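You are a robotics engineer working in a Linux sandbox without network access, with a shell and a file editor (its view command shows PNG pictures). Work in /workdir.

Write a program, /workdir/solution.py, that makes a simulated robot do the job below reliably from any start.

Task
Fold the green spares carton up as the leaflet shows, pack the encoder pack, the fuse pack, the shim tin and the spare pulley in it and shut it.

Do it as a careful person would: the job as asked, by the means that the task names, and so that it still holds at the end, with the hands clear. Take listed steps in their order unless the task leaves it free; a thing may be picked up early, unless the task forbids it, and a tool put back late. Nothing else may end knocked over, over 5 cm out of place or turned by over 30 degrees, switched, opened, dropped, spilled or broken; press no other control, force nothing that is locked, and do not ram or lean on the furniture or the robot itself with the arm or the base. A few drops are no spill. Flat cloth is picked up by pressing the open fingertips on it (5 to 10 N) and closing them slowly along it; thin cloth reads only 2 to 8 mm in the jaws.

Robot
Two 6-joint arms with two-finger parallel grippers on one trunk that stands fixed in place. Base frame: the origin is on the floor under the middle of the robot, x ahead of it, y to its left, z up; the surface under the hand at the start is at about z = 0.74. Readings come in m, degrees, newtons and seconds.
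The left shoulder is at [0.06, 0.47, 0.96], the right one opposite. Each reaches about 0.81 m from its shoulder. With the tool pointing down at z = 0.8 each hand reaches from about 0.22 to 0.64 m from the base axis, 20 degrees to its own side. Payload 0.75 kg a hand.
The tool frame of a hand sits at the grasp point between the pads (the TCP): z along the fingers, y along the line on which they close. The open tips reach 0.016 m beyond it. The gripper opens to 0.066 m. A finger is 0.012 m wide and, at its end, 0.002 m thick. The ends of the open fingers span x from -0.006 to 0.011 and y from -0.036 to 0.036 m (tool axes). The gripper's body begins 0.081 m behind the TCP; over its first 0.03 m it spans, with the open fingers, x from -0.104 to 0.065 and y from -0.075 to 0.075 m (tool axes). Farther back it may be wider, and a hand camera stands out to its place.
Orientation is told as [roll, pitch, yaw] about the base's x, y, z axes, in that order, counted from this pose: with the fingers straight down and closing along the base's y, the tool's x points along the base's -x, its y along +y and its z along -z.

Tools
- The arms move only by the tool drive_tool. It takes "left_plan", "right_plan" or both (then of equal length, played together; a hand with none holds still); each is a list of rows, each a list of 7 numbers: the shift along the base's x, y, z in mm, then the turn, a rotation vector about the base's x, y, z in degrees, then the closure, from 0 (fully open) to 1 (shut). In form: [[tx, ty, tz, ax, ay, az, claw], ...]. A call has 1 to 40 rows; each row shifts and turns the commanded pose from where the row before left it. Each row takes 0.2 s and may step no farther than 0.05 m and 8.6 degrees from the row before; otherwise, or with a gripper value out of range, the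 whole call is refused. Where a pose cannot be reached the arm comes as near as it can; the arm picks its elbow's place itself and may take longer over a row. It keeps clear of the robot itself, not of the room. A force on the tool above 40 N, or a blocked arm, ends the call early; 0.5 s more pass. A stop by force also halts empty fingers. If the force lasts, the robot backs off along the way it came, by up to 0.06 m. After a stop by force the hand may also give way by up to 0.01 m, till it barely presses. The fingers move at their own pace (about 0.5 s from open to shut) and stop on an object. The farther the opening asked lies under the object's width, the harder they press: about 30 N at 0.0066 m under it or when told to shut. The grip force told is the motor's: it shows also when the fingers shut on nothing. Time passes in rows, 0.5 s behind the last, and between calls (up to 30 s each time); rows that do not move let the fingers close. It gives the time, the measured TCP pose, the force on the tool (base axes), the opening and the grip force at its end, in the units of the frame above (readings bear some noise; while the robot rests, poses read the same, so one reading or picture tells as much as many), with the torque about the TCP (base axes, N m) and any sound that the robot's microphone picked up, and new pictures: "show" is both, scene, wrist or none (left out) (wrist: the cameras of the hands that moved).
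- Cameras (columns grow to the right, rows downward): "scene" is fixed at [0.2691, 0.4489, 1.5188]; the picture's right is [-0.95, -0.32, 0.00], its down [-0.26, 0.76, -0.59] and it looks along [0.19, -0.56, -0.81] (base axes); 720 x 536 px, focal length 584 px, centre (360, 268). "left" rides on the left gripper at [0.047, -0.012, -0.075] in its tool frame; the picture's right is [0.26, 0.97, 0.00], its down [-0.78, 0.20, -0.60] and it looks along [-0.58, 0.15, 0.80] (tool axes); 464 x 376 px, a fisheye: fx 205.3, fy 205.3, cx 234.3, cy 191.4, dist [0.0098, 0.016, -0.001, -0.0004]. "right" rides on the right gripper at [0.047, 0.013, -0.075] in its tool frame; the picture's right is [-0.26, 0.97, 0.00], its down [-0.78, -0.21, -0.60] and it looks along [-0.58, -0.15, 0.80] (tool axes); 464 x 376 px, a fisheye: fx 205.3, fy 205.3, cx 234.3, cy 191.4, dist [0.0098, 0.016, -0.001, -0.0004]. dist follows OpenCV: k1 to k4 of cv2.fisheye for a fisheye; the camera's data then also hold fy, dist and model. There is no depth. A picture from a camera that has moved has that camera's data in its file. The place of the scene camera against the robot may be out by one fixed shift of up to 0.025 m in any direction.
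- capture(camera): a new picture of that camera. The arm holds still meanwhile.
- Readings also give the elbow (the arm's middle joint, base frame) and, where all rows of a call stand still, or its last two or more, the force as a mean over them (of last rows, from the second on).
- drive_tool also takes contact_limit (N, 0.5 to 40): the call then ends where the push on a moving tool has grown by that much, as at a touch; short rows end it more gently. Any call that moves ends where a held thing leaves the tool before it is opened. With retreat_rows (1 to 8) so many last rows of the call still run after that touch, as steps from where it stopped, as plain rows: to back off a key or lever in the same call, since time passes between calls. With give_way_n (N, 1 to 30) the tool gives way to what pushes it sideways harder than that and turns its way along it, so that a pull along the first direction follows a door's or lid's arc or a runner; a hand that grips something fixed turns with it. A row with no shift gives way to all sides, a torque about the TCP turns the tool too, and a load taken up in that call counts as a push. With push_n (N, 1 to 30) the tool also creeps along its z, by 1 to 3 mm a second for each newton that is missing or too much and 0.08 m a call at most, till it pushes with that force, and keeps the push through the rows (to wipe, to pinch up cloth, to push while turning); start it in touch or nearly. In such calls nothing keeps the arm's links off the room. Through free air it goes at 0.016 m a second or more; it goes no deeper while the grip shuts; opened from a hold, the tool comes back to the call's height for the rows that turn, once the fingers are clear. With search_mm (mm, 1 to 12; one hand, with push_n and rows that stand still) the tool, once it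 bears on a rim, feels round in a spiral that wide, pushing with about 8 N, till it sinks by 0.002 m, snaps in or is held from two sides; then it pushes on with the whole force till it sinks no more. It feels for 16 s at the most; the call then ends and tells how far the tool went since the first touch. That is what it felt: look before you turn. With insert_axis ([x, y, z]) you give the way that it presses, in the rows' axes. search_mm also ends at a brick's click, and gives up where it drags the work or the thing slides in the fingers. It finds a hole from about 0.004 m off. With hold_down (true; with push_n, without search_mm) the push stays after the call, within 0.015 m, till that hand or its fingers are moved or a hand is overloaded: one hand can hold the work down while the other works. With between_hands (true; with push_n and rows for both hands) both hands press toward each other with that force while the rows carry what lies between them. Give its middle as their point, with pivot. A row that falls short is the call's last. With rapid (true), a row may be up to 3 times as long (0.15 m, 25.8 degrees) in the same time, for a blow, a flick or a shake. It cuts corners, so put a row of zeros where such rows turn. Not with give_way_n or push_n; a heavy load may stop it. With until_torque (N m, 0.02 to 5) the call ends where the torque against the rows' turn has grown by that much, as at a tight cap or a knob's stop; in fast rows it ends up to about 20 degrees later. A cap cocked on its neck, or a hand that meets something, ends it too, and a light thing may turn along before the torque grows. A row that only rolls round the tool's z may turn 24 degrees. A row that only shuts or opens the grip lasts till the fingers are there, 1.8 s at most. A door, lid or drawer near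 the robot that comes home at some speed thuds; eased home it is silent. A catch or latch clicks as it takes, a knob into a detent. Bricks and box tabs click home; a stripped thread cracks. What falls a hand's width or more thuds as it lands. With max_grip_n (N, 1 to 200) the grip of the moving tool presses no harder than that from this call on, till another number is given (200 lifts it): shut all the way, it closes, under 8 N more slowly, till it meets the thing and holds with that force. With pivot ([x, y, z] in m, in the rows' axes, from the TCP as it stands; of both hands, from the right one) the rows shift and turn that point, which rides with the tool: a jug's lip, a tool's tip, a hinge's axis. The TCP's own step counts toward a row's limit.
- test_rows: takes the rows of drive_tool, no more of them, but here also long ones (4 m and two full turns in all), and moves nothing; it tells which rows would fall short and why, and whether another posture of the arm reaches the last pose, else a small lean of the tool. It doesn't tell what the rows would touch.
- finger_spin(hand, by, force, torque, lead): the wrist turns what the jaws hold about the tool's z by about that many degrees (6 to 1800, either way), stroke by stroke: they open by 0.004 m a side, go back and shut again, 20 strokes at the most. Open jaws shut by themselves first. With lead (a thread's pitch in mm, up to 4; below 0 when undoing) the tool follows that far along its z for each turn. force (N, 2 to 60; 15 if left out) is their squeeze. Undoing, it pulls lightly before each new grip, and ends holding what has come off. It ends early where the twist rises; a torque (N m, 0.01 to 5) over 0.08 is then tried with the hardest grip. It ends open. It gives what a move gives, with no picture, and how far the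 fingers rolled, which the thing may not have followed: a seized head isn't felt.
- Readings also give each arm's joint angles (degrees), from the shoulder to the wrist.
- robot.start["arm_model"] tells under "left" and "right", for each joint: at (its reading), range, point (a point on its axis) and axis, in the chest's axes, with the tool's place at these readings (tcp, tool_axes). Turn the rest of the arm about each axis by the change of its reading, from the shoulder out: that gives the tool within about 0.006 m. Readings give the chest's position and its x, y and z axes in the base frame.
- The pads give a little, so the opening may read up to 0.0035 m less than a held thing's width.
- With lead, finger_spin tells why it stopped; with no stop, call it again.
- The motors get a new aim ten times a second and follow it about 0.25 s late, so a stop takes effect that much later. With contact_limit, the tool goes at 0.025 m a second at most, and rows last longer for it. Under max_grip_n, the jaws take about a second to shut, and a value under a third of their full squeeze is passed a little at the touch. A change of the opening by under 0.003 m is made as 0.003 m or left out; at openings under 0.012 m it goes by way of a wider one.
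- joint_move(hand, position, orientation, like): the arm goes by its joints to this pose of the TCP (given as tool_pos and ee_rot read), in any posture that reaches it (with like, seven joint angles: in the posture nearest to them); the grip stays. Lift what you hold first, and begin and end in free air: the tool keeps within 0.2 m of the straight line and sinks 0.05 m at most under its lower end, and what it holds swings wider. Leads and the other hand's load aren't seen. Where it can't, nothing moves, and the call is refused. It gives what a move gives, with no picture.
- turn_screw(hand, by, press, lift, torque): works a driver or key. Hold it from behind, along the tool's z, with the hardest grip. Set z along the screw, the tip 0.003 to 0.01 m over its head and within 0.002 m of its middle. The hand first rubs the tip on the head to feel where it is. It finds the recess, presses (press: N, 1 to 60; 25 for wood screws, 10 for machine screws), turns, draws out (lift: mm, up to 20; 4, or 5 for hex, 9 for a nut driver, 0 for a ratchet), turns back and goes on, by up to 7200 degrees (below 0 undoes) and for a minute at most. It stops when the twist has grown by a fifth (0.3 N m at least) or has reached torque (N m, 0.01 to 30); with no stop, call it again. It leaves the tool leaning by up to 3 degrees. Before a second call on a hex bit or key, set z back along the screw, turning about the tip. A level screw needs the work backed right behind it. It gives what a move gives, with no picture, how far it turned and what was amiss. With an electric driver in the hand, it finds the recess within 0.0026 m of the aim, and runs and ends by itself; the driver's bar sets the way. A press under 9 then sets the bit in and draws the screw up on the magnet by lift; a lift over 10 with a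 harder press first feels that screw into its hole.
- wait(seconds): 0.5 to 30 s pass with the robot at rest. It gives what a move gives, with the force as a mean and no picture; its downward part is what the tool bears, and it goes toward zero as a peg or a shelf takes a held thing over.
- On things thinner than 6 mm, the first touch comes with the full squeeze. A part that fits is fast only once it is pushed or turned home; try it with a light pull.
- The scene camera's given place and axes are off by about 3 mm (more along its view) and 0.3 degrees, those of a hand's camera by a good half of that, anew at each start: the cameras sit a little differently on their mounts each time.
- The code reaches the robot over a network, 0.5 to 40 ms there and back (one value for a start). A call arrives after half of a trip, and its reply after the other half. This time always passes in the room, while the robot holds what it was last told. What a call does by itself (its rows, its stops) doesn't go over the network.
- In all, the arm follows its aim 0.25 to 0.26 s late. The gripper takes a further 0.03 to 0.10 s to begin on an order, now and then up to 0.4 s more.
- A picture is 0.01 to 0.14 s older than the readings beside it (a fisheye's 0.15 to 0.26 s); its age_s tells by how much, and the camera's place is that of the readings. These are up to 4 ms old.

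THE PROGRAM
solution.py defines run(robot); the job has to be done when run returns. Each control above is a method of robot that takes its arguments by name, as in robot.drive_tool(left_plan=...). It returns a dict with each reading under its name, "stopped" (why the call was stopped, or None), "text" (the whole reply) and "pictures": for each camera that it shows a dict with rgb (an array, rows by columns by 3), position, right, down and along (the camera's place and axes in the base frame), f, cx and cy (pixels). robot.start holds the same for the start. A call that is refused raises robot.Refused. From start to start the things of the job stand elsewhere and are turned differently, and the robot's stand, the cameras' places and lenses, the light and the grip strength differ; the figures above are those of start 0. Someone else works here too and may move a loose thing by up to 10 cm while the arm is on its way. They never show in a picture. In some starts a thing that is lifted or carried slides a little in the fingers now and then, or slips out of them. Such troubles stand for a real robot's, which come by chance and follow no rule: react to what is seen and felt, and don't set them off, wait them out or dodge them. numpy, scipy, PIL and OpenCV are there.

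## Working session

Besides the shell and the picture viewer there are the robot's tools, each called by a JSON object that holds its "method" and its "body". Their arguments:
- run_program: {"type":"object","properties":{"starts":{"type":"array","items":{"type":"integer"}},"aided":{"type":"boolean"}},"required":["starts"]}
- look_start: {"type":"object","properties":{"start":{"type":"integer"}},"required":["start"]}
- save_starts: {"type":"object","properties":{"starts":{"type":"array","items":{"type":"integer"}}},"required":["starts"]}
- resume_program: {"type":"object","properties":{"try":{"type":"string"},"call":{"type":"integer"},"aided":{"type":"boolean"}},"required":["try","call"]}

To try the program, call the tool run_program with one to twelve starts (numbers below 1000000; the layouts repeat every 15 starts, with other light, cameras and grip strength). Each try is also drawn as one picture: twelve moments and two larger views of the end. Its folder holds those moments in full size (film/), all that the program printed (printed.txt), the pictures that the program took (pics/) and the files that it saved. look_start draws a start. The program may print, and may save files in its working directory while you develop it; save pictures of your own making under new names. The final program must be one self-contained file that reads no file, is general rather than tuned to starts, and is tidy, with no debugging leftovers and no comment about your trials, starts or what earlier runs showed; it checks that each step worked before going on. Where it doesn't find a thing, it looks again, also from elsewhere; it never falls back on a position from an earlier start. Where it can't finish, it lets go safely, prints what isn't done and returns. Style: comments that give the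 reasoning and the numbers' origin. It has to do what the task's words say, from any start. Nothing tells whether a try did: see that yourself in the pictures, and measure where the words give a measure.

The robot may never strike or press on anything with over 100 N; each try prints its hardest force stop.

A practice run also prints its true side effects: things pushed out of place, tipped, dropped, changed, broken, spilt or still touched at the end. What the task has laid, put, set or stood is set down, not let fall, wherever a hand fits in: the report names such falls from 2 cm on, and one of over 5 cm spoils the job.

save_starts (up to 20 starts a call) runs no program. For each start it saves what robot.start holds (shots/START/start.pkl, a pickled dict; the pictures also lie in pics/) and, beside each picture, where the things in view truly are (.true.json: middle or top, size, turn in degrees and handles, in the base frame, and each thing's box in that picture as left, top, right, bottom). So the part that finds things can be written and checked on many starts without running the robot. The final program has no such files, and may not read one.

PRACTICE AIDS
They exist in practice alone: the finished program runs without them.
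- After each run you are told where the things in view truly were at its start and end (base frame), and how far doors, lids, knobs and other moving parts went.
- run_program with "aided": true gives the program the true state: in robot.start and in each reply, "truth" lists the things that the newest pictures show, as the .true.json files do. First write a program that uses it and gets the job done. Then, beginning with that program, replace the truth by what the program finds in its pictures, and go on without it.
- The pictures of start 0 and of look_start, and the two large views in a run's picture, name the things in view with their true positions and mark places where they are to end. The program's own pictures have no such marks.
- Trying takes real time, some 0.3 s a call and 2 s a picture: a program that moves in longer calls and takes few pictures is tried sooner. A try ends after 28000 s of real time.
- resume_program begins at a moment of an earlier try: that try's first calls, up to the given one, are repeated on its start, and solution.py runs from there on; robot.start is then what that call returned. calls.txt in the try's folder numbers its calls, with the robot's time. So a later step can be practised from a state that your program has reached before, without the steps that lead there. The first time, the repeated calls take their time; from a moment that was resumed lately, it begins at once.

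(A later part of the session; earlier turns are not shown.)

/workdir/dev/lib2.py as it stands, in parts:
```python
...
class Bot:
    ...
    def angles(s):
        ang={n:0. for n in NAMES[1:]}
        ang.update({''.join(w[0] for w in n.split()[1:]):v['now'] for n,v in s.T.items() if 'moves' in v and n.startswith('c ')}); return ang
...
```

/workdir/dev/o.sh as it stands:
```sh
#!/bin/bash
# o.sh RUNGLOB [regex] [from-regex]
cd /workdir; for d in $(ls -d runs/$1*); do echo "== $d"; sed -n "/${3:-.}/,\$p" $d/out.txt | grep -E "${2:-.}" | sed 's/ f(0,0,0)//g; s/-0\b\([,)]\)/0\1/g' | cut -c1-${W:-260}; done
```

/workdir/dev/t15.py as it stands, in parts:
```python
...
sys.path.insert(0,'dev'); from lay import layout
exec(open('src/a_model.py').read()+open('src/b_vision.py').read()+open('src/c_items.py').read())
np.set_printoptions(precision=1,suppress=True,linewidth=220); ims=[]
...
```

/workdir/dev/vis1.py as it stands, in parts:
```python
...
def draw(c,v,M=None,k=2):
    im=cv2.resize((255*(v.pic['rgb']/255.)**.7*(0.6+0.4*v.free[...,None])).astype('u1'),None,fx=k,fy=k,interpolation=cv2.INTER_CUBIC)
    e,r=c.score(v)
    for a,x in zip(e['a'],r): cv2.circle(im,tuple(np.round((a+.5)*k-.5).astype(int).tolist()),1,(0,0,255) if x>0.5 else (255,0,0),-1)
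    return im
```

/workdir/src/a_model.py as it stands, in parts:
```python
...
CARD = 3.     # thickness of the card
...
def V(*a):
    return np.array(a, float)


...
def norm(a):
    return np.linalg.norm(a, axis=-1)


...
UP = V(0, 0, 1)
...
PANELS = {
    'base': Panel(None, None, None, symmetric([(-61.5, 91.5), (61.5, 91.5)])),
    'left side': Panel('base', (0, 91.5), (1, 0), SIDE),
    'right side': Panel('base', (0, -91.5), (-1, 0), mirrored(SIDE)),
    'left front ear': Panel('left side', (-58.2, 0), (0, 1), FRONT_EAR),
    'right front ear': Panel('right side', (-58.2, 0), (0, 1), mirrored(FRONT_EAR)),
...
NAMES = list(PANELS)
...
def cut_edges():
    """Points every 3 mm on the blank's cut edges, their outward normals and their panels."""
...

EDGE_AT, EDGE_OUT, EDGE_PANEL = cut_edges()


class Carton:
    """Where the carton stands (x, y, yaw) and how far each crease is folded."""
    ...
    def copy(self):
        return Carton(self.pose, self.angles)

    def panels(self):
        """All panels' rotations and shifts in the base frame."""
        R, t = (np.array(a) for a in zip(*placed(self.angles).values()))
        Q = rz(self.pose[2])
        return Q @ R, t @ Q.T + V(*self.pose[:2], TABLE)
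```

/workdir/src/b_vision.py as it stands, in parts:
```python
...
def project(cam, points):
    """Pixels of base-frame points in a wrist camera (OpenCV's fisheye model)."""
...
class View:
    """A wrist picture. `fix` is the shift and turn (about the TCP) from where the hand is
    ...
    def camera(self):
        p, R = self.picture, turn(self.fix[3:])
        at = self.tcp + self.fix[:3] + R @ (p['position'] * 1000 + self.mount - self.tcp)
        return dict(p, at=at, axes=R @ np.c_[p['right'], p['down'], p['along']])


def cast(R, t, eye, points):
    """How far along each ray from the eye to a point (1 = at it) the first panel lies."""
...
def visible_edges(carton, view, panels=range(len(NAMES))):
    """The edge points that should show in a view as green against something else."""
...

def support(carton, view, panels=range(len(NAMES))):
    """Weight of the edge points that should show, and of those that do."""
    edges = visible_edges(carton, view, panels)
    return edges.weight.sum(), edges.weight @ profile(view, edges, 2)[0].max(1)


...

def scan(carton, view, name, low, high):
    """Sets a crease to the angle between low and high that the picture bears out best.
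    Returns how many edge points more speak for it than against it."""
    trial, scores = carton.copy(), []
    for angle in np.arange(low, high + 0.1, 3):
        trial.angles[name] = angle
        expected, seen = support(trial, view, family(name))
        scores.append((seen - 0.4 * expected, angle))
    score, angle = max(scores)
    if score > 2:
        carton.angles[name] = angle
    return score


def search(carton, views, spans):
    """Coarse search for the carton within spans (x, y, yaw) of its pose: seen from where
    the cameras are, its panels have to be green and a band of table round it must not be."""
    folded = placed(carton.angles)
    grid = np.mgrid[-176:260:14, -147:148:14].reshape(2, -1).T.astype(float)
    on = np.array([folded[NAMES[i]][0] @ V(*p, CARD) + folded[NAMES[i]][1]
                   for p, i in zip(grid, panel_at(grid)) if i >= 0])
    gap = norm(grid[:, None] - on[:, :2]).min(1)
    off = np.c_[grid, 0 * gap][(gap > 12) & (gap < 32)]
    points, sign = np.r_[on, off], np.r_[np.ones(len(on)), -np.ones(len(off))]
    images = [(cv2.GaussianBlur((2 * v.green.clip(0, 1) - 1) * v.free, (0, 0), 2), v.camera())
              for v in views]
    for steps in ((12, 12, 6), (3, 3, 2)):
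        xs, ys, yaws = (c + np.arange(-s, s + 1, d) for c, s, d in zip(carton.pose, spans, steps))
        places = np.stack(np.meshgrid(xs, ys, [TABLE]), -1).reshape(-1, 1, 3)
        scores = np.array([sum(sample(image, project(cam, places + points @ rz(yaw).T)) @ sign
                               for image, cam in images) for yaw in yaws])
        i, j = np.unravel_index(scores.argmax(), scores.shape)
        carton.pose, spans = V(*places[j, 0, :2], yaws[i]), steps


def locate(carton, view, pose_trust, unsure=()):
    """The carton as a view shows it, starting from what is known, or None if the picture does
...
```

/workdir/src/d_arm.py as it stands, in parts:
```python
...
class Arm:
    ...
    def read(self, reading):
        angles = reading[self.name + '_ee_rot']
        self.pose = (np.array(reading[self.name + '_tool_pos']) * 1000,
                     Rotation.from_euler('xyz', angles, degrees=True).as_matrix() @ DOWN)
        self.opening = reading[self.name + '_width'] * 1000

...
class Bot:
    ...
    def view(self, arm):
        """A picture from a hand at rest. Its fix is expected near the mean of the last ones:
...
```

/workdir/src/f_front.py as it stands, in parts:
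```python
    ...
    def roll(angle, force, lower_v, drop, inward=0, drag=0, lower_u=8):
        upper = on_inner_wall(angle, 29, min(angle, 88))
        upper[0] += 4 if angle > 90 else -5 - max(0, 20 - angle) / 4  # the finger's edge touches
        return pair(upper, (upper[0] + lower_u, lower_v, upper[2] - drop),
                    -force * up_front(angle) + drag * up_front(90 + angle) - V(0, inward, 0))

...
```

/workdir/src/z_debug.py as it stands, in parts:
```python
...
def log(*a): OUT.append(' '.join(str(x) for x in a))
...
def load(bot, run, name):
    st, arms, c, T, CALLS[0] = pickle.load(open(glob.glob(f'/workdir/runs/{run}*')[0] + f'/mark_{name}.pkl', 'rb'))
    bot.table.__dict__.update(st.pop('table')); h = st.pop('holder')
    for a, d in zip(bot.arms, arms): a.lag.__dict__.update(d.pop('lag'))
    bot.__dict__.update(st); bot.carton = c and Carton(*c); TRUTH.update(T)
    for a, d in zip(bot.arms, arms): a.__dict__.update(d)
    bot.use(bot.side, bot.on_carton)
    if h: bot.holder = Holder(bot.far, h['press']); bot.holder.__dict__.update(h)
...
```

```bash
cd /workdir; dev/o.sh 043_start13 . 'MARK aside'; dev/o.sh 043_start6 '>>|MARK|FAIL|NEAR|END' 'MARK aside'
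```

```text
== runs/043_start13
MARK aside call 47 t 81.0
[83] work_from:1151 R(-1,149,129) e(-1.2,-0.6,-0.5) F(-4,4,1) w66/0 L(-2,-151,128) e(-1.6,-0.7,-1.9) F(9,5,-2) w66/0 
[87] hold:1129 L(-1,0,36) e(-0.8,-0.5,1.2) F(-6,-6,3) w66/0 
   >> #8 hold:1129 l m0.77 fix(-4.7,0.9,-3.5,1.6,-0.6,-0.2) true (403,-10,0) est (-1.5,2.2,0.5)  
[88] press_down:1110 L(0,1,12) e(-0.1,1.1,0.1) F(-3,-4,4) w66/0 
[89] press_down:1111 L(0,0,6) e(-0.0,0.0,2.5) f(0,0,-6) F(-8,-10,14) w66/0 
[90] press_down:1114 L(-1,-1,6) e(-0.5,-0.7,0.1) f(0,0,-12) F(-1,0,7) w66/0 
[92] slide:1165 L(-15,-12,5) e(2.2,-3.7,-0.2) f(-4,-2,-12) F(10,7,10) w66/0 
[93] let_go:1141 L(-2,-2,11) e(-0.9,-1.6,-3.8) F(8,7,-7) w66/0 
[95] let_go:1142 L(-1,-12,46) e(-0.7,-1.4,-3.9) F(5,7,-4) w66/0 
   >> #9 slide:1173 l m0.81 fix(-5.2,1.2,-3.3,1.6,-0.5,-0.5) true (391,1,1) est (-2.1,1.6,0.0)  
MARK out call 58 t 95.7
[99] work_from:1151 R(1,151,130) e(0.7,0.9,-0.4) F(6,-3,-3) w66/0 L(0,-151,129) e(-0.1,-0.9,-1.4) F(8,5,-4) w66/0 
[103] hold:1129 L(-1,-105,35) e(-1.0,-0.5,-0.4) F(-5,-5,4) w66/0 
   >> #10 hold:1129 l m0.90 fix(-5.4,1.1,-2.6,1.5,-0.5,-0.7) true (391,1,1) est (-0.3,1.1,0.5)  
[104] press_down:1110 L(-1,-104,12) e(-1.0,0.1,0.0) F(-5,-4,4) w66/0 
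[106] press_down:1111 L(0,-103,5) e(0.1,0.7,2.3) f(0,0,-6) F(-7,-7,16) w66/0 
[107] press_down:1114 L(0,-103,5) e(-0.1,-0.2,0.1) f(0,0,-14) F(1,3,7) w66/0 
[108] prise_up:1213 R(2,146,22) e(2.0,0.1,-0.2) F(-4,4,4) w66/0 
   >> #11 prise_up:1213 r m0.85 fix(-4.0,-0.8,1.5,0.9,2.9,0.0) true (392,-1,1) est (0.4,-3.5,-1.2)  
[111] prise_up:1215 R(1,145,23) e(0.9,-1.4,1.4) F(-5,5,2) w66/0 
   >> #12 prise_up:1215 r m0.90 fix(-2.8,-8.2,3.1,-1.5,2.1,-2.4) true (392,-1,1) est (0.3,-2.7,-1.0)  
[112] prise_up:1217 R(-1,139,8) e(-0.8,-0.2,0.8) F(-4,7,3) w66/0 
[113] prise_up:1218 R(1,138,5) e(0.8,-1.1,6.4) f(0,0,-1) F(-10,11,14) w65/0 
[114] prise_up:1230 R(2,132,5) e(2.0,-2.9,4.9) f(1,-7,-2) F(-4,11,8) w66/0 
[118] prise_up:1231 R(0,107,108) e(0.4,-1.4,0.2) f(1,-7,-2) F(0,7,-3) w66/1 
[126] prise_up:1233 R(0,149,51) e(0.1,0.8,-1.0) F(7,-7,-3) w66/0 
[128] prise_up:1235 R(0,146,11) e(0.3,-0.2,-0.7) F(-4,4,4) w66/0 
[132] prise_up:1236 R(-1,69,142) e(-1.4,1.2,-2.2) f(0,-1,1) F(0,0,-6) w66/1 
[141] prise_up:1238 R(-3,124,2) e(-2.8,0.8,-0.2) F(-7,5,9) w66/0 
[142] let_go:1141 L(-3,-111,13) e(0.7,-0.1,-2.0) F(6,6,-6) w66/0 
[144] let_go:1142 L(-3,-122,48) e(1.0,-0.9,-1.9) F(7,5,-5) w66/0 
[146] hold:1133 L(0,-15,37) e(-0.3,-0.1,2.2) F(-6,-7,4) w66/0 
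[147] press_down:1110 L(1,-14,13) e(0.6,0.9,0.9) F(-1,-1,4) w66/0 
[148] press_down:1111 L(1,-14,6) e(1.3,1.4,3.4) f(0,0,-6) F(-7,-9,15) w66/0 
[149] press_down:1114 L(1,-15,6) e(-0.8,-1.4,-0.1) f(0,0,-14) F(-4,-3,10) w66/0 
[151] fold_side:1259 R(0,81,31) e(0.3,0.8,-1.0) f(0,-4,-1) F(-5,9,4) w66/1 
[152] fold_side:1260 R(1,76,29) e(0.6,-0.2,0.3) f(0,-3,-2) F(-3,7,5) w66/0 L(1,-16,6) e(-0.2,-2.4,-0.1) f(0,2,-14) F(1,-2,11) w66/0 
[152] fold_side:1260 R(1,72,26) e(0.5,-0.4,0.0) f(0,-3,-2) F(-5,7,6) w66/0 L(1,-16,6) e(-0.2,-2.4,-0.1) f(0,2,-14) F(-1,-3,11) w66/0 
[153] fold_side:1260 R(1,72,25) e(0.6,-0.0,0.2) f(-1,-2,-2) F(-4,8,5) w66/0 L(1,-16,6) e(-0.1,-2.3,-0.2) f(1,2,-14) F(1,-2,14) w66/0 
[166] fold_side:1262 R(-1,120,28) e(-0.6,-0.1,-2.1) F(7,-4,-6) w66/0 
[168] fold_side:1263 R(-1,141,68) e(-1.3,0.7,-2.0) F(6,-4,-5) w66/0 
   >> #13 fold_side:1265 r m0.84 fix(-3.9,-4.6,1.3,1.2,3.4,-0.6) true (393,3,1) est (1.4,-6.1,-1.9)  ls=15~19 rs=79
MARK side1 call 93 t 169.2
[171] let_go:1141 L(-1,-16,11) e(0.2,-1.0,-3.9) F(6,7,-7) w66/0 
[172] let_go:1142 L(-1,-26,88) e(0.0,-0.7,-2.1) F(8,7,-4) w66/0 
[176] work_from:1151 L(0,150,130) e(0.5,-0.2,-0.5) F(8,-5,-2) w66/0 R(0,-150,131) e(-0.3,-0.3,0.7) F(1,1,-5) w66/0 
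[180] hold:1129 R(0,-15,37) e(0.2,-0.2,1.7) F(-5,-6,3) w66/0 
   >> #14 hold:1129 r m0.84 fix(-3.0,-4.8,-0.6,-2.1,1.8,-1.1) true (393,3,1) est (-0.9,-5.0,-2.0)  ls=15 rs=79 llw=2
[181] press_down:1110 R(0,-16,11) e(-0.4,-0.6,-0.9) F(0,-1,3) w66/0 
[182] press_down:1111 R(1,-14,8) e(1.4,0.6,5.4) f(0,0,-6) F(-7,-10,19) w66/0 
[184] press_down:1114 R(1,-15,9) e(-0.4,-0.1,0.2) f(0,0,-14) F(0,1,8) w66/0 
[185] fold_side:1251 L(0,147,21) e(-0.1,0.9,-1.3) F(-6,4,4) w66/0 
   >> #15 fold_side:1251 l m0.83 fix(-5.6,-6.3,-2.9,0.7,0.2,-2.7) true (395,6,1) est (-2.9,-7.2,-1.7)  ls=15 rs=79 llw=2
[186] fold_side:1252 L(0,142,6) e(0.1,-0.2,-0.7) F(2,-1,3) w66/0 
[188] fold_side:1253 L(0,126,2) e(-0.3,0.9,-1.0) F(-5,4,4) w66/0 
[190] fold_side:1259 L(0,82,30) e(-0.0,1.1,-1.3) f(0,-4,-1) F(-7,7,4) w66/0 
[190] fold_side:1260 L(0,77,28) e(0.1,0.6,-0.5) f(0,-3,-2) F(-6,8,5) w66/0 R(1,-16,8) e(-0.7,-1.0,0.1) f(0,2,-14) F(2,0,9) w66/0 
[191] fold_side:1260 L(0,73,25) e(0.3,0.3,-0.7) f(0,-3,-2) F(-5,8,6) w66/0 R(0,-16,9) e(-0.9,-0.6,0.6) f(1,2,-14) F(1,0,6) w66/0 
[192] fold_side:1260 L(0,72,25) e(0.3,0.7,-0.4) f(0,-3,-2) F(-4,6,5) w66/0 R(0,-16,9) e(-0.9,-0.7,0.6) f(1,3,-14) F(2,-1,6) w66/0 
[205] fold_side:1262 L(1,120,29) e(0.5,0.2,-1.2) F(6,-5,-5) w66/0 
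[207] fold_side:1263 L(0,142,69) e(0.1,1.6,-1.2) F(8,-4,-5) w66/0 
   >> #16 fold_side:1265 l m0.88 fix(-5.9,-2.3,-6.0,1.7,-0.9,-1.4) true (395,4,0) est (-0.3,1.0,-0.5)  ls=80 rs=79~32 lfe=-1 lbe=-1 llw=2
MARK side2 call 114 t 208.0
[210] fold_front_ear:1285 L(-101,106,58) e(-1.0,0.1,0.4) F(2,-1,3) w28/0 
   >> #17 fold_front_ear:1285 l m0.86 fix(-0.1,2.6,-2.8,0.7,-1.4,-0.9) true (395,4,0) est (-0.9,0.5,-0.1)  ls=80 rs=79~32 lfe=-1 lbe=-1 llw=2
[212] fold_front_ear:1286 L(-99,107,51) e(0.8,0.8,-0.7) F(-6,7,1) w28/0 
[213] fold_front_ear:1287 L(-101,93,12) e(-0.9,-1.2,0.2) f(0,-1,0) F(-5,7,2) w28/0 
[216] fold_front_ear:1288 L(-63,53,13) e(4.1,1.9,1.4) f(2,0,0) F(-7,10,1) w28/1 !!NEAR {'hands': -3}
[217] fold_front_ear:1289 L(-48,52,14) e(5.5,1.9,2.0) f(2,0,0) F(-8,10,1) w28/0 R(-2,-22,9) e(-0.8,-1.1,0.2) f(0,2,-14) F(-1,-2,8) w66/0 !!NEAR {'hands': -3}
[218] fold_front_ear:1289 L(-49,52,14) e(4.8,1.5,1.7) f(1,0,-1) F(-5,5,4) w28/0 R(-2,-22,9) e(-0.8,-1.1,0.3) f(1,3,-14) F(-2,-3,9) w66/0 !!NEAR {'hands': -3}
[229] fold_front_ear:1291 L(-90,61,11) e(-0.1,-1.5,-1.3) F(7,-10,-4) w28/0 !!NEAR {'hands': -4}
[231] fold_front_ear:1292 L(-90,62,69) e(-0.5,-0.7,-1.4) F(1,1,-5) w28/0 !!NEAR {'hands': -1}
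   >> #18 fold_front_ear:1293 l m0.70 fix(-3.5,0.0,-2.0,1.5,-1.2,-0.7) true (395,4,0) est (-4.7,-1.5,0.1)  ls=80 rs=79~32 lfe=66~0 lbe=-1 llw=2
FAIL the left front ear stands at 0 degrees only 1197
END t=231 calls=125 pics=19 real=237 cpu=6 from 14:41:20
== runs/043_start6
MARK aside call 27 t 47.2
   >> #4 hold:1129 l m0.86 fix(-0.3,-0.1,0.4,0.5,-1.3,0.0) true (389,121,2) est (-0.2,0.0,-0.3)  
   >> #5 slide:1173 l m0.87 fix(-0.6,-0.2,1.6,0.6,-1.5,-0.8) true (390,30,4) est (-0.2,2.8,-0.8)  
MARK out call 39 t 64.7
   >> #6 hold:1129 l m0.91 fix(-0.6,0.8,-0.1,0.2,-1.5,-0.5) true (390,30,4) est (0.4,-0.9,-0.7)  
   >> #7 prise_up:1213 r m0.82 fix(-4.8,0.1,-7.8,-3.2,-2.6,3.5) true (391,29,4) est (4.1,1.7,0.6)  
   >> #8 prise_up:1215 r m0.91 fix(1.5,5.0,-0.7,-1.6,-3.9,3.4) true (391,29,4) est (3.4,1.1,0.3)  
   >> #9 fold_side:1265 r m0.85 fix(-2.7,1.6,-8.7,-3.3,-3.2,3.6) true (394,34,5) est (4.9,0.1,1.5)  ls=16 rs=80 rfe=-1 rbe=-1 llw=2
MARK side1 call 75 t 139.4
   >> #10 hold:1129 r m0.84 fix(-1.6,2.1,-7.4,-1.4,-3.7,3.3) true (394,34,5) est (3.1,0.6,1.8)  ls=16 rs=80 rfe=-1 rbe=-1 llw=2
   >> #11 fold_side:1251 l m0.81 fix(-2.8,4.7,-3.5,1.1,-0.4,1.4) true (394,34,5) est (3.3,0.1,1.4)  ls=16 rs=80 rfe=-1 rbe=-1 llw=2
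   >> #12 fold_side:1265 l m0.91 fix(-1.0,1.5,-4.0,1.6,-1.8,0.6) true (394,32,5) est (3.0,1.4,-0.5)  ls=80 rs=80~32 lfe=-1 rfe=-1 lbe=-1 rbe=-1 llw=2
MARK side2 call 96 t 178.2
   >> #13 fold_front_ear:1285 l m0.89 fix(0.9,-0.3,0.3,-1.2,-1.1,-0.7) true (394,32,5) est (2.8,1.6,-0.4)  ls=80 rs=80~32 lfe=-1 rfe=-1 lbe=-1 rbe=-1 llw=2
[186] fold_front_ear:1288 L(-62,53,15) e(5.2,2.2,3.1) f(2,0,0) F(-7,7,3) w28/1 !!NEAR {'hands': -2}
[187] fold_front_ear:1289 L(-48,54,15) e(5.6,3.3,3.3) f(2,0,0) F(-6,9,2) w28/1 R(-1,-17,5) e(-1.3,-3.0,0.3) f(2,4,-14) F(3,1,8) w66/0 !!NEAR {'hands': -4}
[188] fold_front_ear:1289 L(-48,53,14) e(5.5,2.8,2.1) f(2,-1,-3) F(-5,8,4) w28/0 R(-1,-17,5) e(-1.3,-3.2,0.2) f(3,6,-14) F(-1,-2,7) w66/0 !!NEAR {'hands': -4}
[199] fold_front_ear:1291 L(-88,61,13) e(1.3,-0.8,1.3) F(5,-9,-4) w28/0 !!NEAR {'hands': -3}
[201] fold_front_ear:1292 L(-90,64,69) e(-0.2,1.9,-0.9) F(0,-1,-5) w28/0 !!NEAR {'hands': 5}
   >> #14 fold_front_ear:1293 l m0.74 fix(-0.4,0.3,0.0,-0.4,-1.0,-0.3) true (394,32,5) est (1.6,4.5,-0.0)  ls=80 rs=80~32 lfe=67~0 rfe=-1 lbe=-1 rbe=-1 llw=2
FAIL the left front ear stands at 0 degrees only 1197
END t=201 calls=107 pics=15 real=214 cpu=5 from 14:41:20
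```

```bash
cd /workdir; cat dev/steps.py | sed -n '1,/def contact/p' | head -150; python3 dev/mont.py 043_start13 16,17,18 3 464 0.8
```

```text
def V(*a): return np.array(a,float)
def arc(a,r,u=0,v0=91.5): return V(u,v0+r*cosd(a),1.5+r*sind(a))
def tan(a): return V(0,-sind(a),cosd(a))
def rad(a): return V(0,cosd(a),sind(a))
def radial(b,h):
    d=b.pose(h)[0]-SH[h]; d[2]=0; return np.diag([1,b.g,1])@b.RC.T@d/np.linalg.norm(d)
H=rx(30)@rz(-90); T=rx(-45); LOW=(2,33,16); MID=(2,0,16); Z=V(0,0,1)
def hold(b,u,v,f=13,R=H,claw=0,cal=True):
    b.tip(far=MID)
    b.mv(far=[((u,v-10,85),R,claw)],free=True)
    b.mv(far=[((u,v,30),)],free=True)
    if cal: b.calib(b.Fh)
    b.mv(far=[((u,v,12),)],free=True)
    b.mv(far=[((u,v,3),None,None,(0,0,-7)),1],step=5); z=b.at(b.Fh)[2]
    b.mv(far=[((u,v,z),None,None,(0,0,-f))],step=5,tag='hold')
    b.held=(V(u,v,z),V(0,0,-f)); b.hat=b.at(b.Fh); b.J=np.zeros(3)
def unhold(b,up=85):
    p=b.at(b.Fh); b.held=None
    b.mv(far=[(p,),(p+9*Z,)],step=2); b.mv(far=[(p+V(0,-10,up-3),)])
def lever(b):
    N=b.N; b.tip(near=LOW); b.mv(near=[((0,150,80),T,0)],free=True); b.mv(near=[((0,146,22),)],free=True); b.calib(N); a=b.A[N]; keep=a.err,a.Rerr
    b.mv(near=[((0,146,22),rx(-5))],free=True); b.calib(N)
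    hold(b,0,-104,cal=True); P=V(0,135.3,0)
    b.mv(near=[(P+[0,4,5],),(P+[0,4,-1],None,None,(0,0,-1))],step=5,tag='land')
    d=radial(b,N); b.mv(near=[(P,None,None,-6*rad(0)+1.2*d-[0,0,2]),1],step=4,tag='push')
    way=lambda a:(arc(a,226.8,0,-91.5),None,None,-6*rad(a)+1.2*d+tan(a))
    b.mv(near=[way(a) for a in (0,.5,1,2,3,5,8,12,16,20,24,28)],step=8,tag='up'); b.r.wait(seconds=4)
    b.mv(near=[way(a) for a in (24,20,16,12)],step=12,tag='down')
    b.mv(near=[(way(12)[0],),(arc(12,245,0,-91.5),),((0,155,25),T)],step=12,tag='off'); a.err,a.Rerr=keep; b.mv(near=[((0,146,15),)],free=True); b.snap([N],'off')
    b.mv(near=[((0,140,5),),((0,123,4),)],step=8,tag='under')
    way=lambda a:(arc(a,214,0,-91.5),None,None,tan(a))
    b.mv(near=[way(a) for a in (10,20,30,36,42)],step=15,tag='up'); b.snap([N],'up'); b.r.wait(seconds=5)
    b.mv(near=[way(a) for a in (30,20,10)]+[((0,123,2),)],step=15,tag='down')
    unhold(b,60); b.snap([N],'free')
def fold_side(b,under):
    N=b.N; hold(b,0,-15,cal=under)
    if under:
        b.tip(near=LOW); b.mv(near=[((0,150,80),T,0)],free=True); b.mv(near=[((0,146,22),)],free=True); b.calib(N)
        b.mv(near=[((0,141,6),),((0,139,2),),((0,125,3),)],step=6,tag='under')
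    b.mv(near=[(arc(a,32),None,None,5*tan(a)) for a in np.linspace(15,110,7)],step=10,tag='up')
    b.servo([(arc(a,31),None,None,5*tan(a)) for a in (120,128,130)],tag='fold'); b.snap([N],'fold')
    b.r.wait(seconds=12)
    b.mv(near=[(arc(a,33),) for a in np.arange(120,50,-15)]+[((0,120,30),),((0,125,80),)],step=10,tag=f'back'); b.snap([N],f'back')
def ear(b,e,phi=104,dwell=9,y0=0,ymax=95):
    """e=-1 front, +1 back"""
    N=b.N; w=28; c=1-w/66; b.tip(near=(1,w/2*cosd(y0),16)); r=42 if e<0 else 37
    def way(f,F=0,off=0,z=12):
        al=V(e*cosd(f),-sind(f),0); t=V(-e*sind(f),-cosd(f),0); y=min(0.7*f,ymax)
        return (V(e*58.2,92.5,z)+r*al-t*(1.5+9*sind(f-y)+off),rz(y0-e*y),c,F*t)
    b.mv(near=[way(0,off=12,z=75)],free=True); b.mv(near=[way(0,off=12,z=55)],free=True); b.calib(N)
    b.mv(near=[way(0,off=12),way(0,1)],step=12,tag='down')
    b.mv(near=[way(f,2) for f in np.arange(10,phi-5,15)],step=10,turn=8,tag='sweep')
    b.servo([way(phi,2)]*2,tag='ear'); b.snap([N],'ear'); b.r.wait(seconds=dwell)
    b.mv(near=[way(f) for f in np.arange(phi-15,65,-15)]+[way(60,off=8),way(60,off=8,z=70)],step=12,turn=8,tag='back'); b.snap([N],'back')
def chk(b,n,lo):
    if b.ang(n)<lo: raise RuntimeError(n)
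def away(b): b.mv(near=[((0,130,100),T,0)])
def part1(b):
    b.side(-1); lever(b); fold_side(b,False); chk(b,'rs',60); unhold(b)
    b.mv(far=[((0,-150,90),rx(45),0)])
    b.side(1); fold_side(b,True); b.mark('sides')
    part2(b)
def part2(b):
    ear(b,-1); away(b); unhold(b); b.mv(far=[((0,-130,100),rx(45),0)])
    b.side(-1); hold(b,10,-35); ear(b,-1); away(b); unhold(b); b.mv(far=[((0,-130,100),rx(45),0)]); b.snap(['scene']); b.mark('ears')
def roll_up(b,tip,R,d):
    """far hand pinches its side wall and rolls the carton up; the near finger goes to tip from direction d"""
    N,Fh=b.N,b.Fh; b.tip(near=LOW,far=MID); s=b.ang('Fs')
    b.mv(near=[(tip+25*d+75*Z,R,0)],free=True); b.mv(near=[(tip+25*d+20*Z,)],free=True); b.calib(N)
    def grip(up,r=24,c=1):
        Q=ry(up/4.2); return (V(200,0,0)+Q@V(-235,-91.5-r*cosd(s),1.5+r*sind(s)),Q@rx(90-s+min(up/3,6)),c)
    b.mv(far=[grip(0,95,.5)],free=True); b.mv(far=[grip(0,60,.5)],free=True); b.calib(Fh)
    b.mv(far=[grip(0,c=.5),grip(0),3],step=15,tag='pinch')
    b.mv(far=[grip(28)],step=10,tag='lift'); b.snap([N],'lift')
    b.mv(near=[(tip+25*d+4*Z,),(tip,)],step=10,tag='under')
    b.mv(far=[grip(2),grip(2,c=.5),2,grip(0,80,.5)],step=12,tag='free'); b.snap([N],'free')
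def front_up(b):
    N=b.N; R=rx(-48); roll_up(b,V(-140,72,4),R,V(0,1,0)); hold(b,60,-25,f=15)
    def way(a,F=4.5,r=72): return (V(-61.5-r*cosd(a)-1.5*sind(a)-12,72,1.5+r*sind(a)-1.5*cosd(a)-12),None,None,F*V(sind(a),0,cosd(a)))
    b.mv(near=[way(a) for a in (20,30,45,60)],step=10,tag='up'); b.snap([N],'up')
    b.servo([way(a) for a in (75,86,88)],tag='fw'); b.snap([N],'fw'); b.r.wait(seconds=9)
    b.mv(near=[way(a,0) for a in (80,65,50,42)]+[(way(42)[0]+V(0,35,20),)],step=12,tag='back'); b.snap([N,'scene'],'back')
def dirn(a): return V(-cosd(a),0,sind(a))
def chain(a,wt,t,r,v): return V(-61.5,v,1.5)+43*dirn(a)+6.9*dirn(a+wt)+r*dirn(a+t)
def pair(A,B,F=(0,0,0),lean=0):
    """fingertips at A and B (tool y from A to B)"""
    y=np.array(B,float)-A; w=np.linalg.norm(y); y/=w; z=ry(lean)@Z; z=z-y*(y@z); z/=np.linalg.norm(z)
    return ((np.array(A,float)+B)/2,np.c_[np.cross(y,z),y,z],1-min(w,66)/66,np.array(F,float))
def hold_side(b,u=15,f=15):
    b.tip(far=(1,0,16)); way=lambda z,out,F=0:pair(V(u,out,z+8),V(u,-43,z),(0,0,-F),lean=12)
    b.mv(far=[way(85,-108.5)],free=True); b.mv(far=[way(50,-108.5)],free=True); b.calib(b.Fh)
    b.mv(far=[way(12,-108.5)],free=True); b.mv(far=[way(3,-108.5,7),1],step=5); z=b.at(b.Fh)[2]-4
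    b.mv(far=[way(z,-108.5,f)],step=5,tag='hold'); w=way(z,-94,f); F=w[3]+V(0,1,0)
    b.mv(far=[w[:3]+(F,),2],step=3,tag='side'); b.snap([b.Fh],'side')
    b.held=(w[0],F); b.hat=b.at(b.Fh); b.J=np.zeros(3)
def unhold_side(b):
    p=b.at(b.Fh); b.held=None
    b.mv(far=[(p+V(0,-8,0),None,0),(p+V(0,-8,9),)],step=3); b.mv(far=[(p+V(0,-12,85),),(p+V(0,-70,100),)])
def roll_over(b,v=58):
    N=b.N; b.tip(near=(1,0,16)); a0=b.ang('fw')
    def rise(a,F,off=0):
        A=V(-61.5,v,1.5)+94.7*dirn(a)-V(9+off,0,16); return pair(A,A+V(8,46,-46),F*dirn(a+90))
    def roll(t,F,out,dz,Fv=0,T=0,du=8):
        n=dirn(t); A=chain(90,min(t,88),t,29,v)+1.5*n-V(5*(t<90)+max(0,20-t)*.25-4*(t>90),0,0)
        return pair(A,V(A[0]+du,out,A[2]-dz),-F*n+T*dirn(90+t)-V(0,Fv,0))
    w=rise(a0,0,8); b.mv(near=[(w[0]+V(0,30,30),)+w[1:]],free=True); b.calib(N); b.mv(near=[w],free=True)
    b.mv(near=[rise(a,4*(a-a0)/(90-a0)) for a in np.linspace(a0,85,4)],step=12,tag='rise')
    I=b.servo([rise(90,5),roll(5,7,104,46),roll(18,8,104,45),roll(30,9,102,44)],tag='roll'); b.snap([N],'roll')
    I=b.servo([roll(35,9,93,42,2),roll(50,9,93,37,2)],I,mask=(1,0,1),tag='roll'); b.snap([N],'roll')
    I=b.servo([roll(65,9,93,30,2),roll(80,9,93,22,2,du=3),roll(92,11,93,17,2,du=0)],I,mask=(1,0,1),tag='roll'); b.snap([N],'roll')
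    I=b.servo([roll(105,12,93,12,2,2,du=0),roll(118,12,93,8,2,4,du=0)],I,mask=(1,0,1),tag='roll'); b.snap([N,b.Fh],'roll')
    b.mark('hooked'); pinch(b,I,v)
def pinch(b,I,v):
    N=b.N
    def at(t,yaw,w,F,T,r=35):
        n=dirn(t); A=chain(90,95,t,r,v)+1.5*n; return pair(A,A+w*V(-sind(yaw),cosd(yaw),0),-F*n+T*dirn(90+t))
    I=b.servo([at(120,y,w,6,3) for y,w in ((10,50),(30,56),(50,58),(70,58),(90,48))],I*[1,0,1],tag='turn',step=12); b.snap([N],'turn')
    def down(z,w,F): return (V(-63+w/2,v,z),rz(90),1-w/66,V(4,0,-F))
    I=b.servo([down(*k) for k in ((26,40,7),(20,38,8),(14,38,8),(9,38,6),(5,38,3),(5,38,2))],I*[0,0,1],mask=(0,0,1),tag='down'); b.snap([N],'down'); b.mark('down'); shut(b,I,v)
def shut(b,I,v):
    N=b.N; R=rz(90); p=b.at(N); p=V(p[0]-14,v,5)
    b.mv(near=[(p,R,1,V(0,0,0)+I),4],tag='shut',max_grip_n=200); b.snap([N],'shut')
    p=b.at(b.Fh); b.held=None; b.mv(far=[(p+V(0,-8,0),None,0),(p+V(0,-8,9),)],step=3); b.mv(far=[(p+V(0,-12,85),)]); b.snap([N],'loose'); b.frame()
    b.tip(far=(2,0,16)); Q=rx(20); b.mv(far=[((-56,-60,75),Q,1)],free=True); b.calib(b.Fh); b.mv(far=[((-56,-60,55),Q,1)],free=True,tag='above')
    for F in (5,12,20,28):
        b.mv(far=[((-56,-60,46),Q,1,(0,0,-F)),1],tag='press'); b.snap([N],'press')
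    b.mv(near=[(None,R,.7),3],tag='open'); b.snap([N],'open')
    b.mv(far=[((-56,-60,46),),((-56,-80,100),)],tag='off')
    b.mv(near=[(b.at(N)+80*Z,)],tag='open'); b.snap([N,'scene'],'open')
def part3(b):
    b.side(1); front_up(b); b.mark('front'); chk(b,'fw',45); part4(b)
def part4(b):
    unhold(b,60); hold_side(b); b.mark('held'); roll_over(b); b.mark('locked')
def pframe(n,**a):
    R,t=frames({**{k:0. for k in NAMES[1:]},**a}); return R[IDX[n]],t[IDX[n]]
_d=np.arange(0,70,1.5)
def finger(g): return np.array([(x,g*y,d) for d in _d for x in (-7-.275*d,0,5+.275*d) for y in (.07*d,2+min(.424*d,30))])
def contact(n,u,v,R,gs,over=(),**a):
```

View /tmp/m.png

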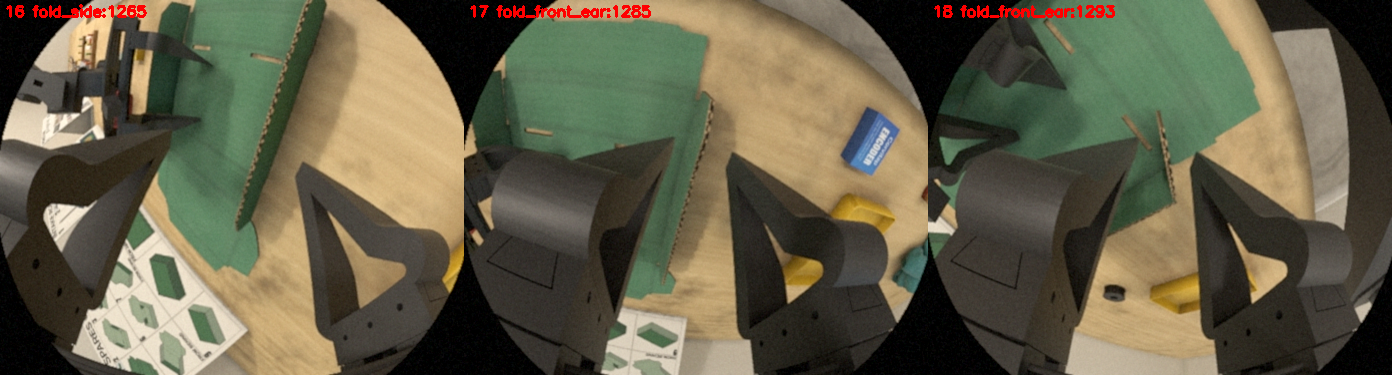

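```bash
cd /workdir; grep -l "ear" runs/0[23]*/out.txt | head -20; grep -E " (down|sweep|ear|back) |>>" runs/025*/out.txt | cut -c1-230 | tail -32; grep -n "def servo" -A18 dev/lib2.py
```

```text
runs/020_start13/out.txt
runs/024_start13/out.txt
runs/025_start13/out.txt
runs/026_start13/out.txt
runs/027_start13/out.txt
runs/028_start13/out.txt
runs/029_start13/out.txt
runs/030_start13/out.txt
runs/034_start13/out.txt
runs/035_start13/out.txt
runs/036_start13/out.txt
runs/037_start13/out.txt
runs/038_start13/out.txt
   >> #0 calib c [-0. -1.  1.] 0 tilt 0  lfe=-1 ls=80 lbe=-1 rfe=-1 rs=81 rbe=-1
[126.5] down L p[-102.9   92.9   11.7] e[-2.7 -1.1 -0.3] F[-5.  8.  2.] w28
!! near sweep {'hands': -4}
[130.2] sweep L p[-42.3  57.1  10. ] e[ 4.1  5.5 -2. ] F[-8. 10.  2.] w28
   >> #1 ear c [1. 1. 1.] 0 tilt 0  lfe=138 ls=79 lbe=-1 rfe=-1 rs=81 rbe=-1
!! near back {'hands': -4}
[144.8] back L p[-80.8  55.5  65. ] e[-1.   1.4 -5. ] F[ 0. -0. -5.] w28
   >> #2 back c [0. 0. 1.] 0 tilt 0  lfe=81 ls=78 lbe=-1 rfe=-1 rs=81 rbe=-1
   >> #3 calib c [-1. -2.  2.] 0 tilt 0  lfe=81 ls=78 lbe=-1 rfe=-1 rs=81 rbe=-1
   >> #4 calib c [ 1. -1.  1.] 0 tilt 0  lfe=81 ls=78 lbe=-1 rfe=-1 rs=81 rbe=-1
[170.2] down R p[-100.8  -94.    12.5] e[-0.6  0.   0.5] F[-5. -8.  2.] w28
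!! near sweep {'hands': -3}
[173.9] sweep R p[-43.2 -57.4   9.7] e[ 3.2 -5.8 -2.3] F[-4. -5.  2.] w28
   >> #5 ear c [0. 0. 1.] 0 tilt 0  lfe=81 ls=78 lbe=-1 rfe=139 rs=79 rbe=-1
!! near back {'hands': -4}
[188.6] back R p[-79.1 -55.8  64.5] e[ 0.6 -1.6 -5.5] F[ 1.  2. -6.] w28
   >> #6 back c [0. 0. 1.] 0 tilt 0  lfe=81 ls=78 lbe=-1 rfe=81 rs=78 rbe=-1
   >> #7  c [0. 0. 2.] 0 tilt 0  lfe=81 ls=78 lbe=-1 rfe=81 rs=78 rbe=-1 llw=1
154:    def servo(s,way,I=None,tag='',back=0.5,gain=0.6,lim=9,snap=False,mask=(1,1,1),**kw):
155-        I=np.zeros(3) if I is None else I
156-        for i,(p,R,c,F) in enumerate(way):
157-            F=np.array(F,float); far=None
158-            if s.held is not None:
159-                hp,hF=s.held; far=[(hp,None,None,hF+s.J-back*(F+I)*[1,1,0])]
160-            for _ in range(3):
161-                r=s.mv(near=[(p,R,c,F+I)],far=far,tag=f'{tag}{i} I{I.round()}',**kw)
162-                if 'left the tool' not in (r['stopped'] or ''): break
163-            if r['stopped']: raise RuntimeError(r['stopped'])
164-            I=I+gain*(s.stiff(s.N)@((p-s.at(s.N))*mask))*mask; I=np.clip(I,-lim,lim)
165-            if far: s.J[:2]=np.clip(s.J[:2]+0.5*s.stiff(s.Fh)[:2,:2]@(s.hat-s.at(s.Fh))[:2],-8,8)
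166-            if snap: s.snap([s.N] if snap is True else snap,f'{tag}{i}')
167-        return I
168-    def mark(s,name):
169-        s.take(s.r.wait(seconds=0.5))
170-        st=dict(x=(s.held,s.J,s.hat,s.g),C=s.C,RC=s.RC,yaw=s.yaw,T=s.T,A={h:{k:v for k,v in a.__dict__.items() if k!='b'} for h,a in s.A.items()})
171-        pickle.dump(st,open(f'mark_{name}.pkl','wb')); log('MARK',name,s.last['t'])
172-    def load(s,run,name):
```

```bash
cd /workdir; cut -c1-200 runs/037*/out.txt | grep ">>" | head -30;  for r in 030 034; do cut -c1-200 runs/$r*/out.txt | grep ">>" | head -6; done; grep -n "def ear" runs/025*/solution.py runs/030*/solution.py runs/037*/solution.py; ls runs/037*
```

```text
   >> #0 shut c [10.9 -3.4  1. ] -4 tilt 0  ls=88 fw=90 wt=70 iw=110 lbe=-1 rs=92 rbe=-1 rlw=0
   >> #1 loose c [12.9 -2.5  2. ] 0 tilt 0  ls=88 fw=90 wt=71 iw=109 lbe=-1 rs=92 rbe=-1 rlw=0
   >> #2 calib c [ 1. -0.  3.] 0 tilt 0  ls=88 fw=90 wt=71 iw=109 lbe=-1 rs=92 rlw=0 llw=1
   >> #3 press c [0. 0. 3.] 0 tilt 1  ls=88 fw=90 wt=71 iw=109 lbe=-1 rs=92 rlw=0 llw=1
   >> #4 press c [0. 0. 3.] 0 tilt 1  ls=88 fw=90 wt=71 iw=109 lbe=-1 rs=92 rlw=0 llw=1
   >> #5 press c [0. 0. 3.] 0 tilt 1  ls=88 fw=90 wt=71 iw=109 lbe=-1 rs=92 rlw=0 llw=1
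   >> #6 press c [0. 0. 3.] 0 tilt 1  ls=88 fw=90 wt=71 iw=109 lbe=-1 rs=92 rlw=0 llw=1
   >> #7 open c [-1. -1.  4.] 0 tilt 2  ls=89 fw=89 wt=91 iw=88 lbe=-1 rs=91 bw=-1 rlw=0 llw=1
   >> #9 open c [-1.1 -2.   2. ] 0 tilt 0  ls=89 fw=89 wt=92 iw=87 lbe=-1 rs=91 rbe=-1 rlw=0 llw=1
   >> #0 calib c [-0. -1.  1.] 0 tilt 0  lfe=-1 ls=80 lbe=-1 rfe=-1 rs=81 rbe=-1
   >> #1 ear c [1. 1. 1.] 0 tilt 0  lfe=108 ls=82 lbe=-1 rfe=-1 rs=81 rbe=-1
   >> #2 back c [0. 0. 1.] 0 tilt 0  lfe=63 ls=80 lbe=-1 rfe=-1 rs=81 rbe=-1
   >> #3 calib c [-1. -1.  2.] 0 tilt 0  lfe=63 ls=80 lbe=-1 rfe=-1 rs=81 rbe=-1
   >> #4 calib c [ 1. -1.  1.] 0 tilt 0  lfe=63 ls=80 lbe=-1 rfe=-1 rs=81
   >> #5 ear c [0. 0. 1.] 0 tilt 0  lfe=63 ls=80 lbe=-1 rfe=114 rs=85 rbe=-1
   >> #0 calib c [-0.1 -2.   1. ] 0 tilt 0  lfe=81 ls=77 fw=51 wt=1 iw=1 rfe=88 rs=92 rbe=-1 rlw=0
   >> #1 roll c [0. 0. 1.] 0 tilt 0  lfe=94 ls=76 fw=91 wt=22 iw=13 lbe=-1 rfe=95 rs=91 rbe=-1
   >> #2 roll c [-0. -1.  1.] 0 tilt 0  lfe=90 ls=90 fw=91 wt=36 iw=12 lbe=-1 rfe=91 rs=91 rbe=-1
   >> #3 roll c [ 0.9 -3.   1. ] 0 tilt 0  lfe=90 ls=92 fw=91 wt=99 iw=10 lbe=-1 rfe=90 rs=91 rbe=-1
   >> #5 roll c [ 0.9 -3.   1. ] 0 tilt 0  lfe=90 ls=92 fw=91 wt=99 iw=25 lbe=-1 rfe=90 rs=91 rbe=-1 rlw=0
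   >> #6 turn c [ 0.9 -3.   1. ] 0 tilt 0  lfe=90 ls=91 fw=89 wt=97 iw=21 lbe=-1 rs=91 rbe=-1 rlw=0
runs/025_start13/solution.py:393:def ear(b,e,phi=135,dwell=9,y0=0,ymax=95):
runs/030_start13/solution.py:393:def ear(b,e,phi=104,dwell=9,y0=0,ymax=95):
runs/037_start13/solution.py:395:def ear(b,e,phi=104,dwell=9,y0=0,ymax=95):
D.pkl
calls.txt
film
film.png
log.pkl
mark_locked.pkl
out.txt
pics
printed.txt
solution.py
```

```bash
cd /workdir; python3 - <<'E'
s=open('src/b_vision.py').read()
a=s.index('def scan('); b=s.index('def search(')
s=s[:a]+'''def draw(carton, view):
    """Where the model has green in a view: on the panels, but not on their brown cut edges."""
    (R, t), cam = carton.panels(), view.camera()
    image = np.zeros(view.green.shape, 'u1')

    def pixels(points):
        return np.round(project(cam, points) * 8).astype('i4')

    for i, outline in enumerate(OUTLINES):
        for face in (0, CARD):
            cv2.fillPoly(image, [pixels((outline + face * UP) @ R[i].T + t[i])], 1, shift=3)
    middle = np.einsum('nij,nj->ni', R[EDGE_PANEL], np.c_[EDGE_AT, 0 * EDGE_PANEL + CARD / 2]) + t[EDGE_PANEL]
    out, face = np.einsum('nij,nj->ni', R[EDGE_PANEL], EDGE_OUT), R[EDGE_PANEL, :, 2]
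    shows = ((np.sum(out * (cam['at'] - middle), 1) > 0.3 * norm(cam['at'] - middle))
             & (cast(R, t, cam['at'], middle + out) > 1))
    corners = [middle + 1.5 * a * np.cross(out, face) + 1.2 * b * face for a, b in ((1, 1), (1, -1), (-1, -1), (-1, 1))]
    for patch in pixels(np.stack(corners, 1)[shows]):
        cv2.fillConvexPoly(image, patch, 0, shift=3)
    return image


def scan(carton, view, name, low, high):
    """Sets a crease to the angle between low and high that the picture bears out best. It
    leaves the expected angle only for more than a pixel of evidence to the degree."""
    trial, seen = carton.copy(), (2 * view.green.clip(0, 1) - 1) * view.free

    def score(angle):
        trial.angles[name] = angle
        return np.sum(draw(trial, view) * seen) - abs(angle - carton.angles[name])

    rough = max(np.arange(low, high + 0.1, 2.5), key=score)
    carton.angles[name] = max(rough + V(-1, 0, 1), key=score)


'''+s[b:]
s=s.replace('''def support(carton, view, panels=range(len(NAMES))):
    """Weight of the edge points that should show, and of those that do."""
    edges = visible_edges(carton, view, panels)''','''def support(carton, view):
    """Weight of the edge points that should show, and of those that do."""
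    edges = visible_edges(carton, view)''')
open('src/b_vision.py','w').write(s)
s=open('src/a_model.py').read()
s=s.replace('''EDGE_AT, EDGE_OUT, EDGE_PANEL = cut_edges()
''','''def dense(outline):
    """An outline in short pieces, for a fisheye bends long ones."""
    corners = np.c_[outline, np.zeros(len(outline))]
    return np.vstack([np.linspace(a, b, int(norm(b - a) / 8) + 1, endpoint=False)
                      for a, b in zip(corners, np.roll(corners, -1, 0))])


EDGE_AT, EDGE_OUT, EDGE_PANEL = cut_edges()
OUTLINES = [dense(panel.outline) for panel in PANELS.values()]
''')
open('src/a_model.py','w').write(s)
E
cat > dev/rl.py <<'E'
# re-run a logged look: rl.py RUN idx [unsure expr] [angles expr]  -> /tmp/m.png with the model drawn
import sys,pickle,glob,time
src=''.join(open(f).read() for f in sorted(glob.glob('/workdir/src/[a-c]_*.py'))); exec(src)
np.set_printoptions(precision=1,suppress=True,linewidth=200)
def relook(run,i,unsure=None,angles={}):
    p=pickle.load(open(glob.glob(f'/workdir/runs/{run}*')[0]+'/log.pkl','rb'))[i]
    v=View(p['pic'],p['tcp'],p['mount'],p['guess'],(3,3,3,1.5,1.5,1.5)); c=Carton(*p['carton']); c.angles.update(angles)
    moved,un=p.get('args',(True,())); un=un if unsure is None else unsure; t=time.time()
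    f=locate(c,v,(6,6,3) if moved else (1,1,.5),un); tr=p.get('true')
    print(run,i,f'm{v.match:.2f} {time.time()-t:.1f}s',v.fix,f and f.pose-(tr[0] if tr else 0),f and {n:(round(f.angles[n]),tr and round(tr[1][n])) for n in un})
    im=p['pic']['rgb'].copy(); im=cv2.resize((255*(im/255)**.75).astype('u1'),None,fx=1.5,fy=1.5); d=cv2.resize(draw(f or c,v)*255,None,fx=1.5,fy=1.5)>127
    im[cv2.morphologyEx(d.astype('u1'),cv2.MORPH_GRADIENT,np.ones((2,2),'u1'))>0]=(255,0,255); return im
def show(ims,cols=2):
    ims=ims+[0*ims[0]]*(-len(ims)%cols); cv2.imwrite('/tmp/m.png',np.vstack([np.hstack(ims[i:i+cols]) for i in range(0,len(ims),cols)])[...,::-1])
if __name__=='__main__':
    show([eval('relook('+a+')') for a in sys.argv[1:]])
E
python3 dev/rl.py "'043_start13',18,None,{'right side':79,'left front ear':80}" "'043_start13',16" "'043_start6',14,None,{'right side':79,'left front ear':40}" "'043_start13',13"
```

```text
043_start13 18 m0.83 0.3s [-3.4  0.  -2.1  1.4 -1.  -0.7] [-5.  -1.5  0.2] {'left front ear': (66, 66)}
043_start13 16 m0.89 0.4s [-5.7 -2.  -5.1  1.2 -0.4 -1.4] [-1.  -0.1 -0.2] {'left side': (79, 80), 'right side': (40, 79)}
043_start6 14 m0.88 0.2s [-0.4  0.3 -0.  -0.5 -1.  -0.3] [1.6 4.7 0. ] {'left front ear': (66, 67)}
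043_start13 13 m0.84 0.4s [-4.3 -4.2  0.6  0.4  2.7 -0.6] [ 2.9 -7.8 -1.5] {'right side': (78, 79), 'left side': (11, 15)}
```

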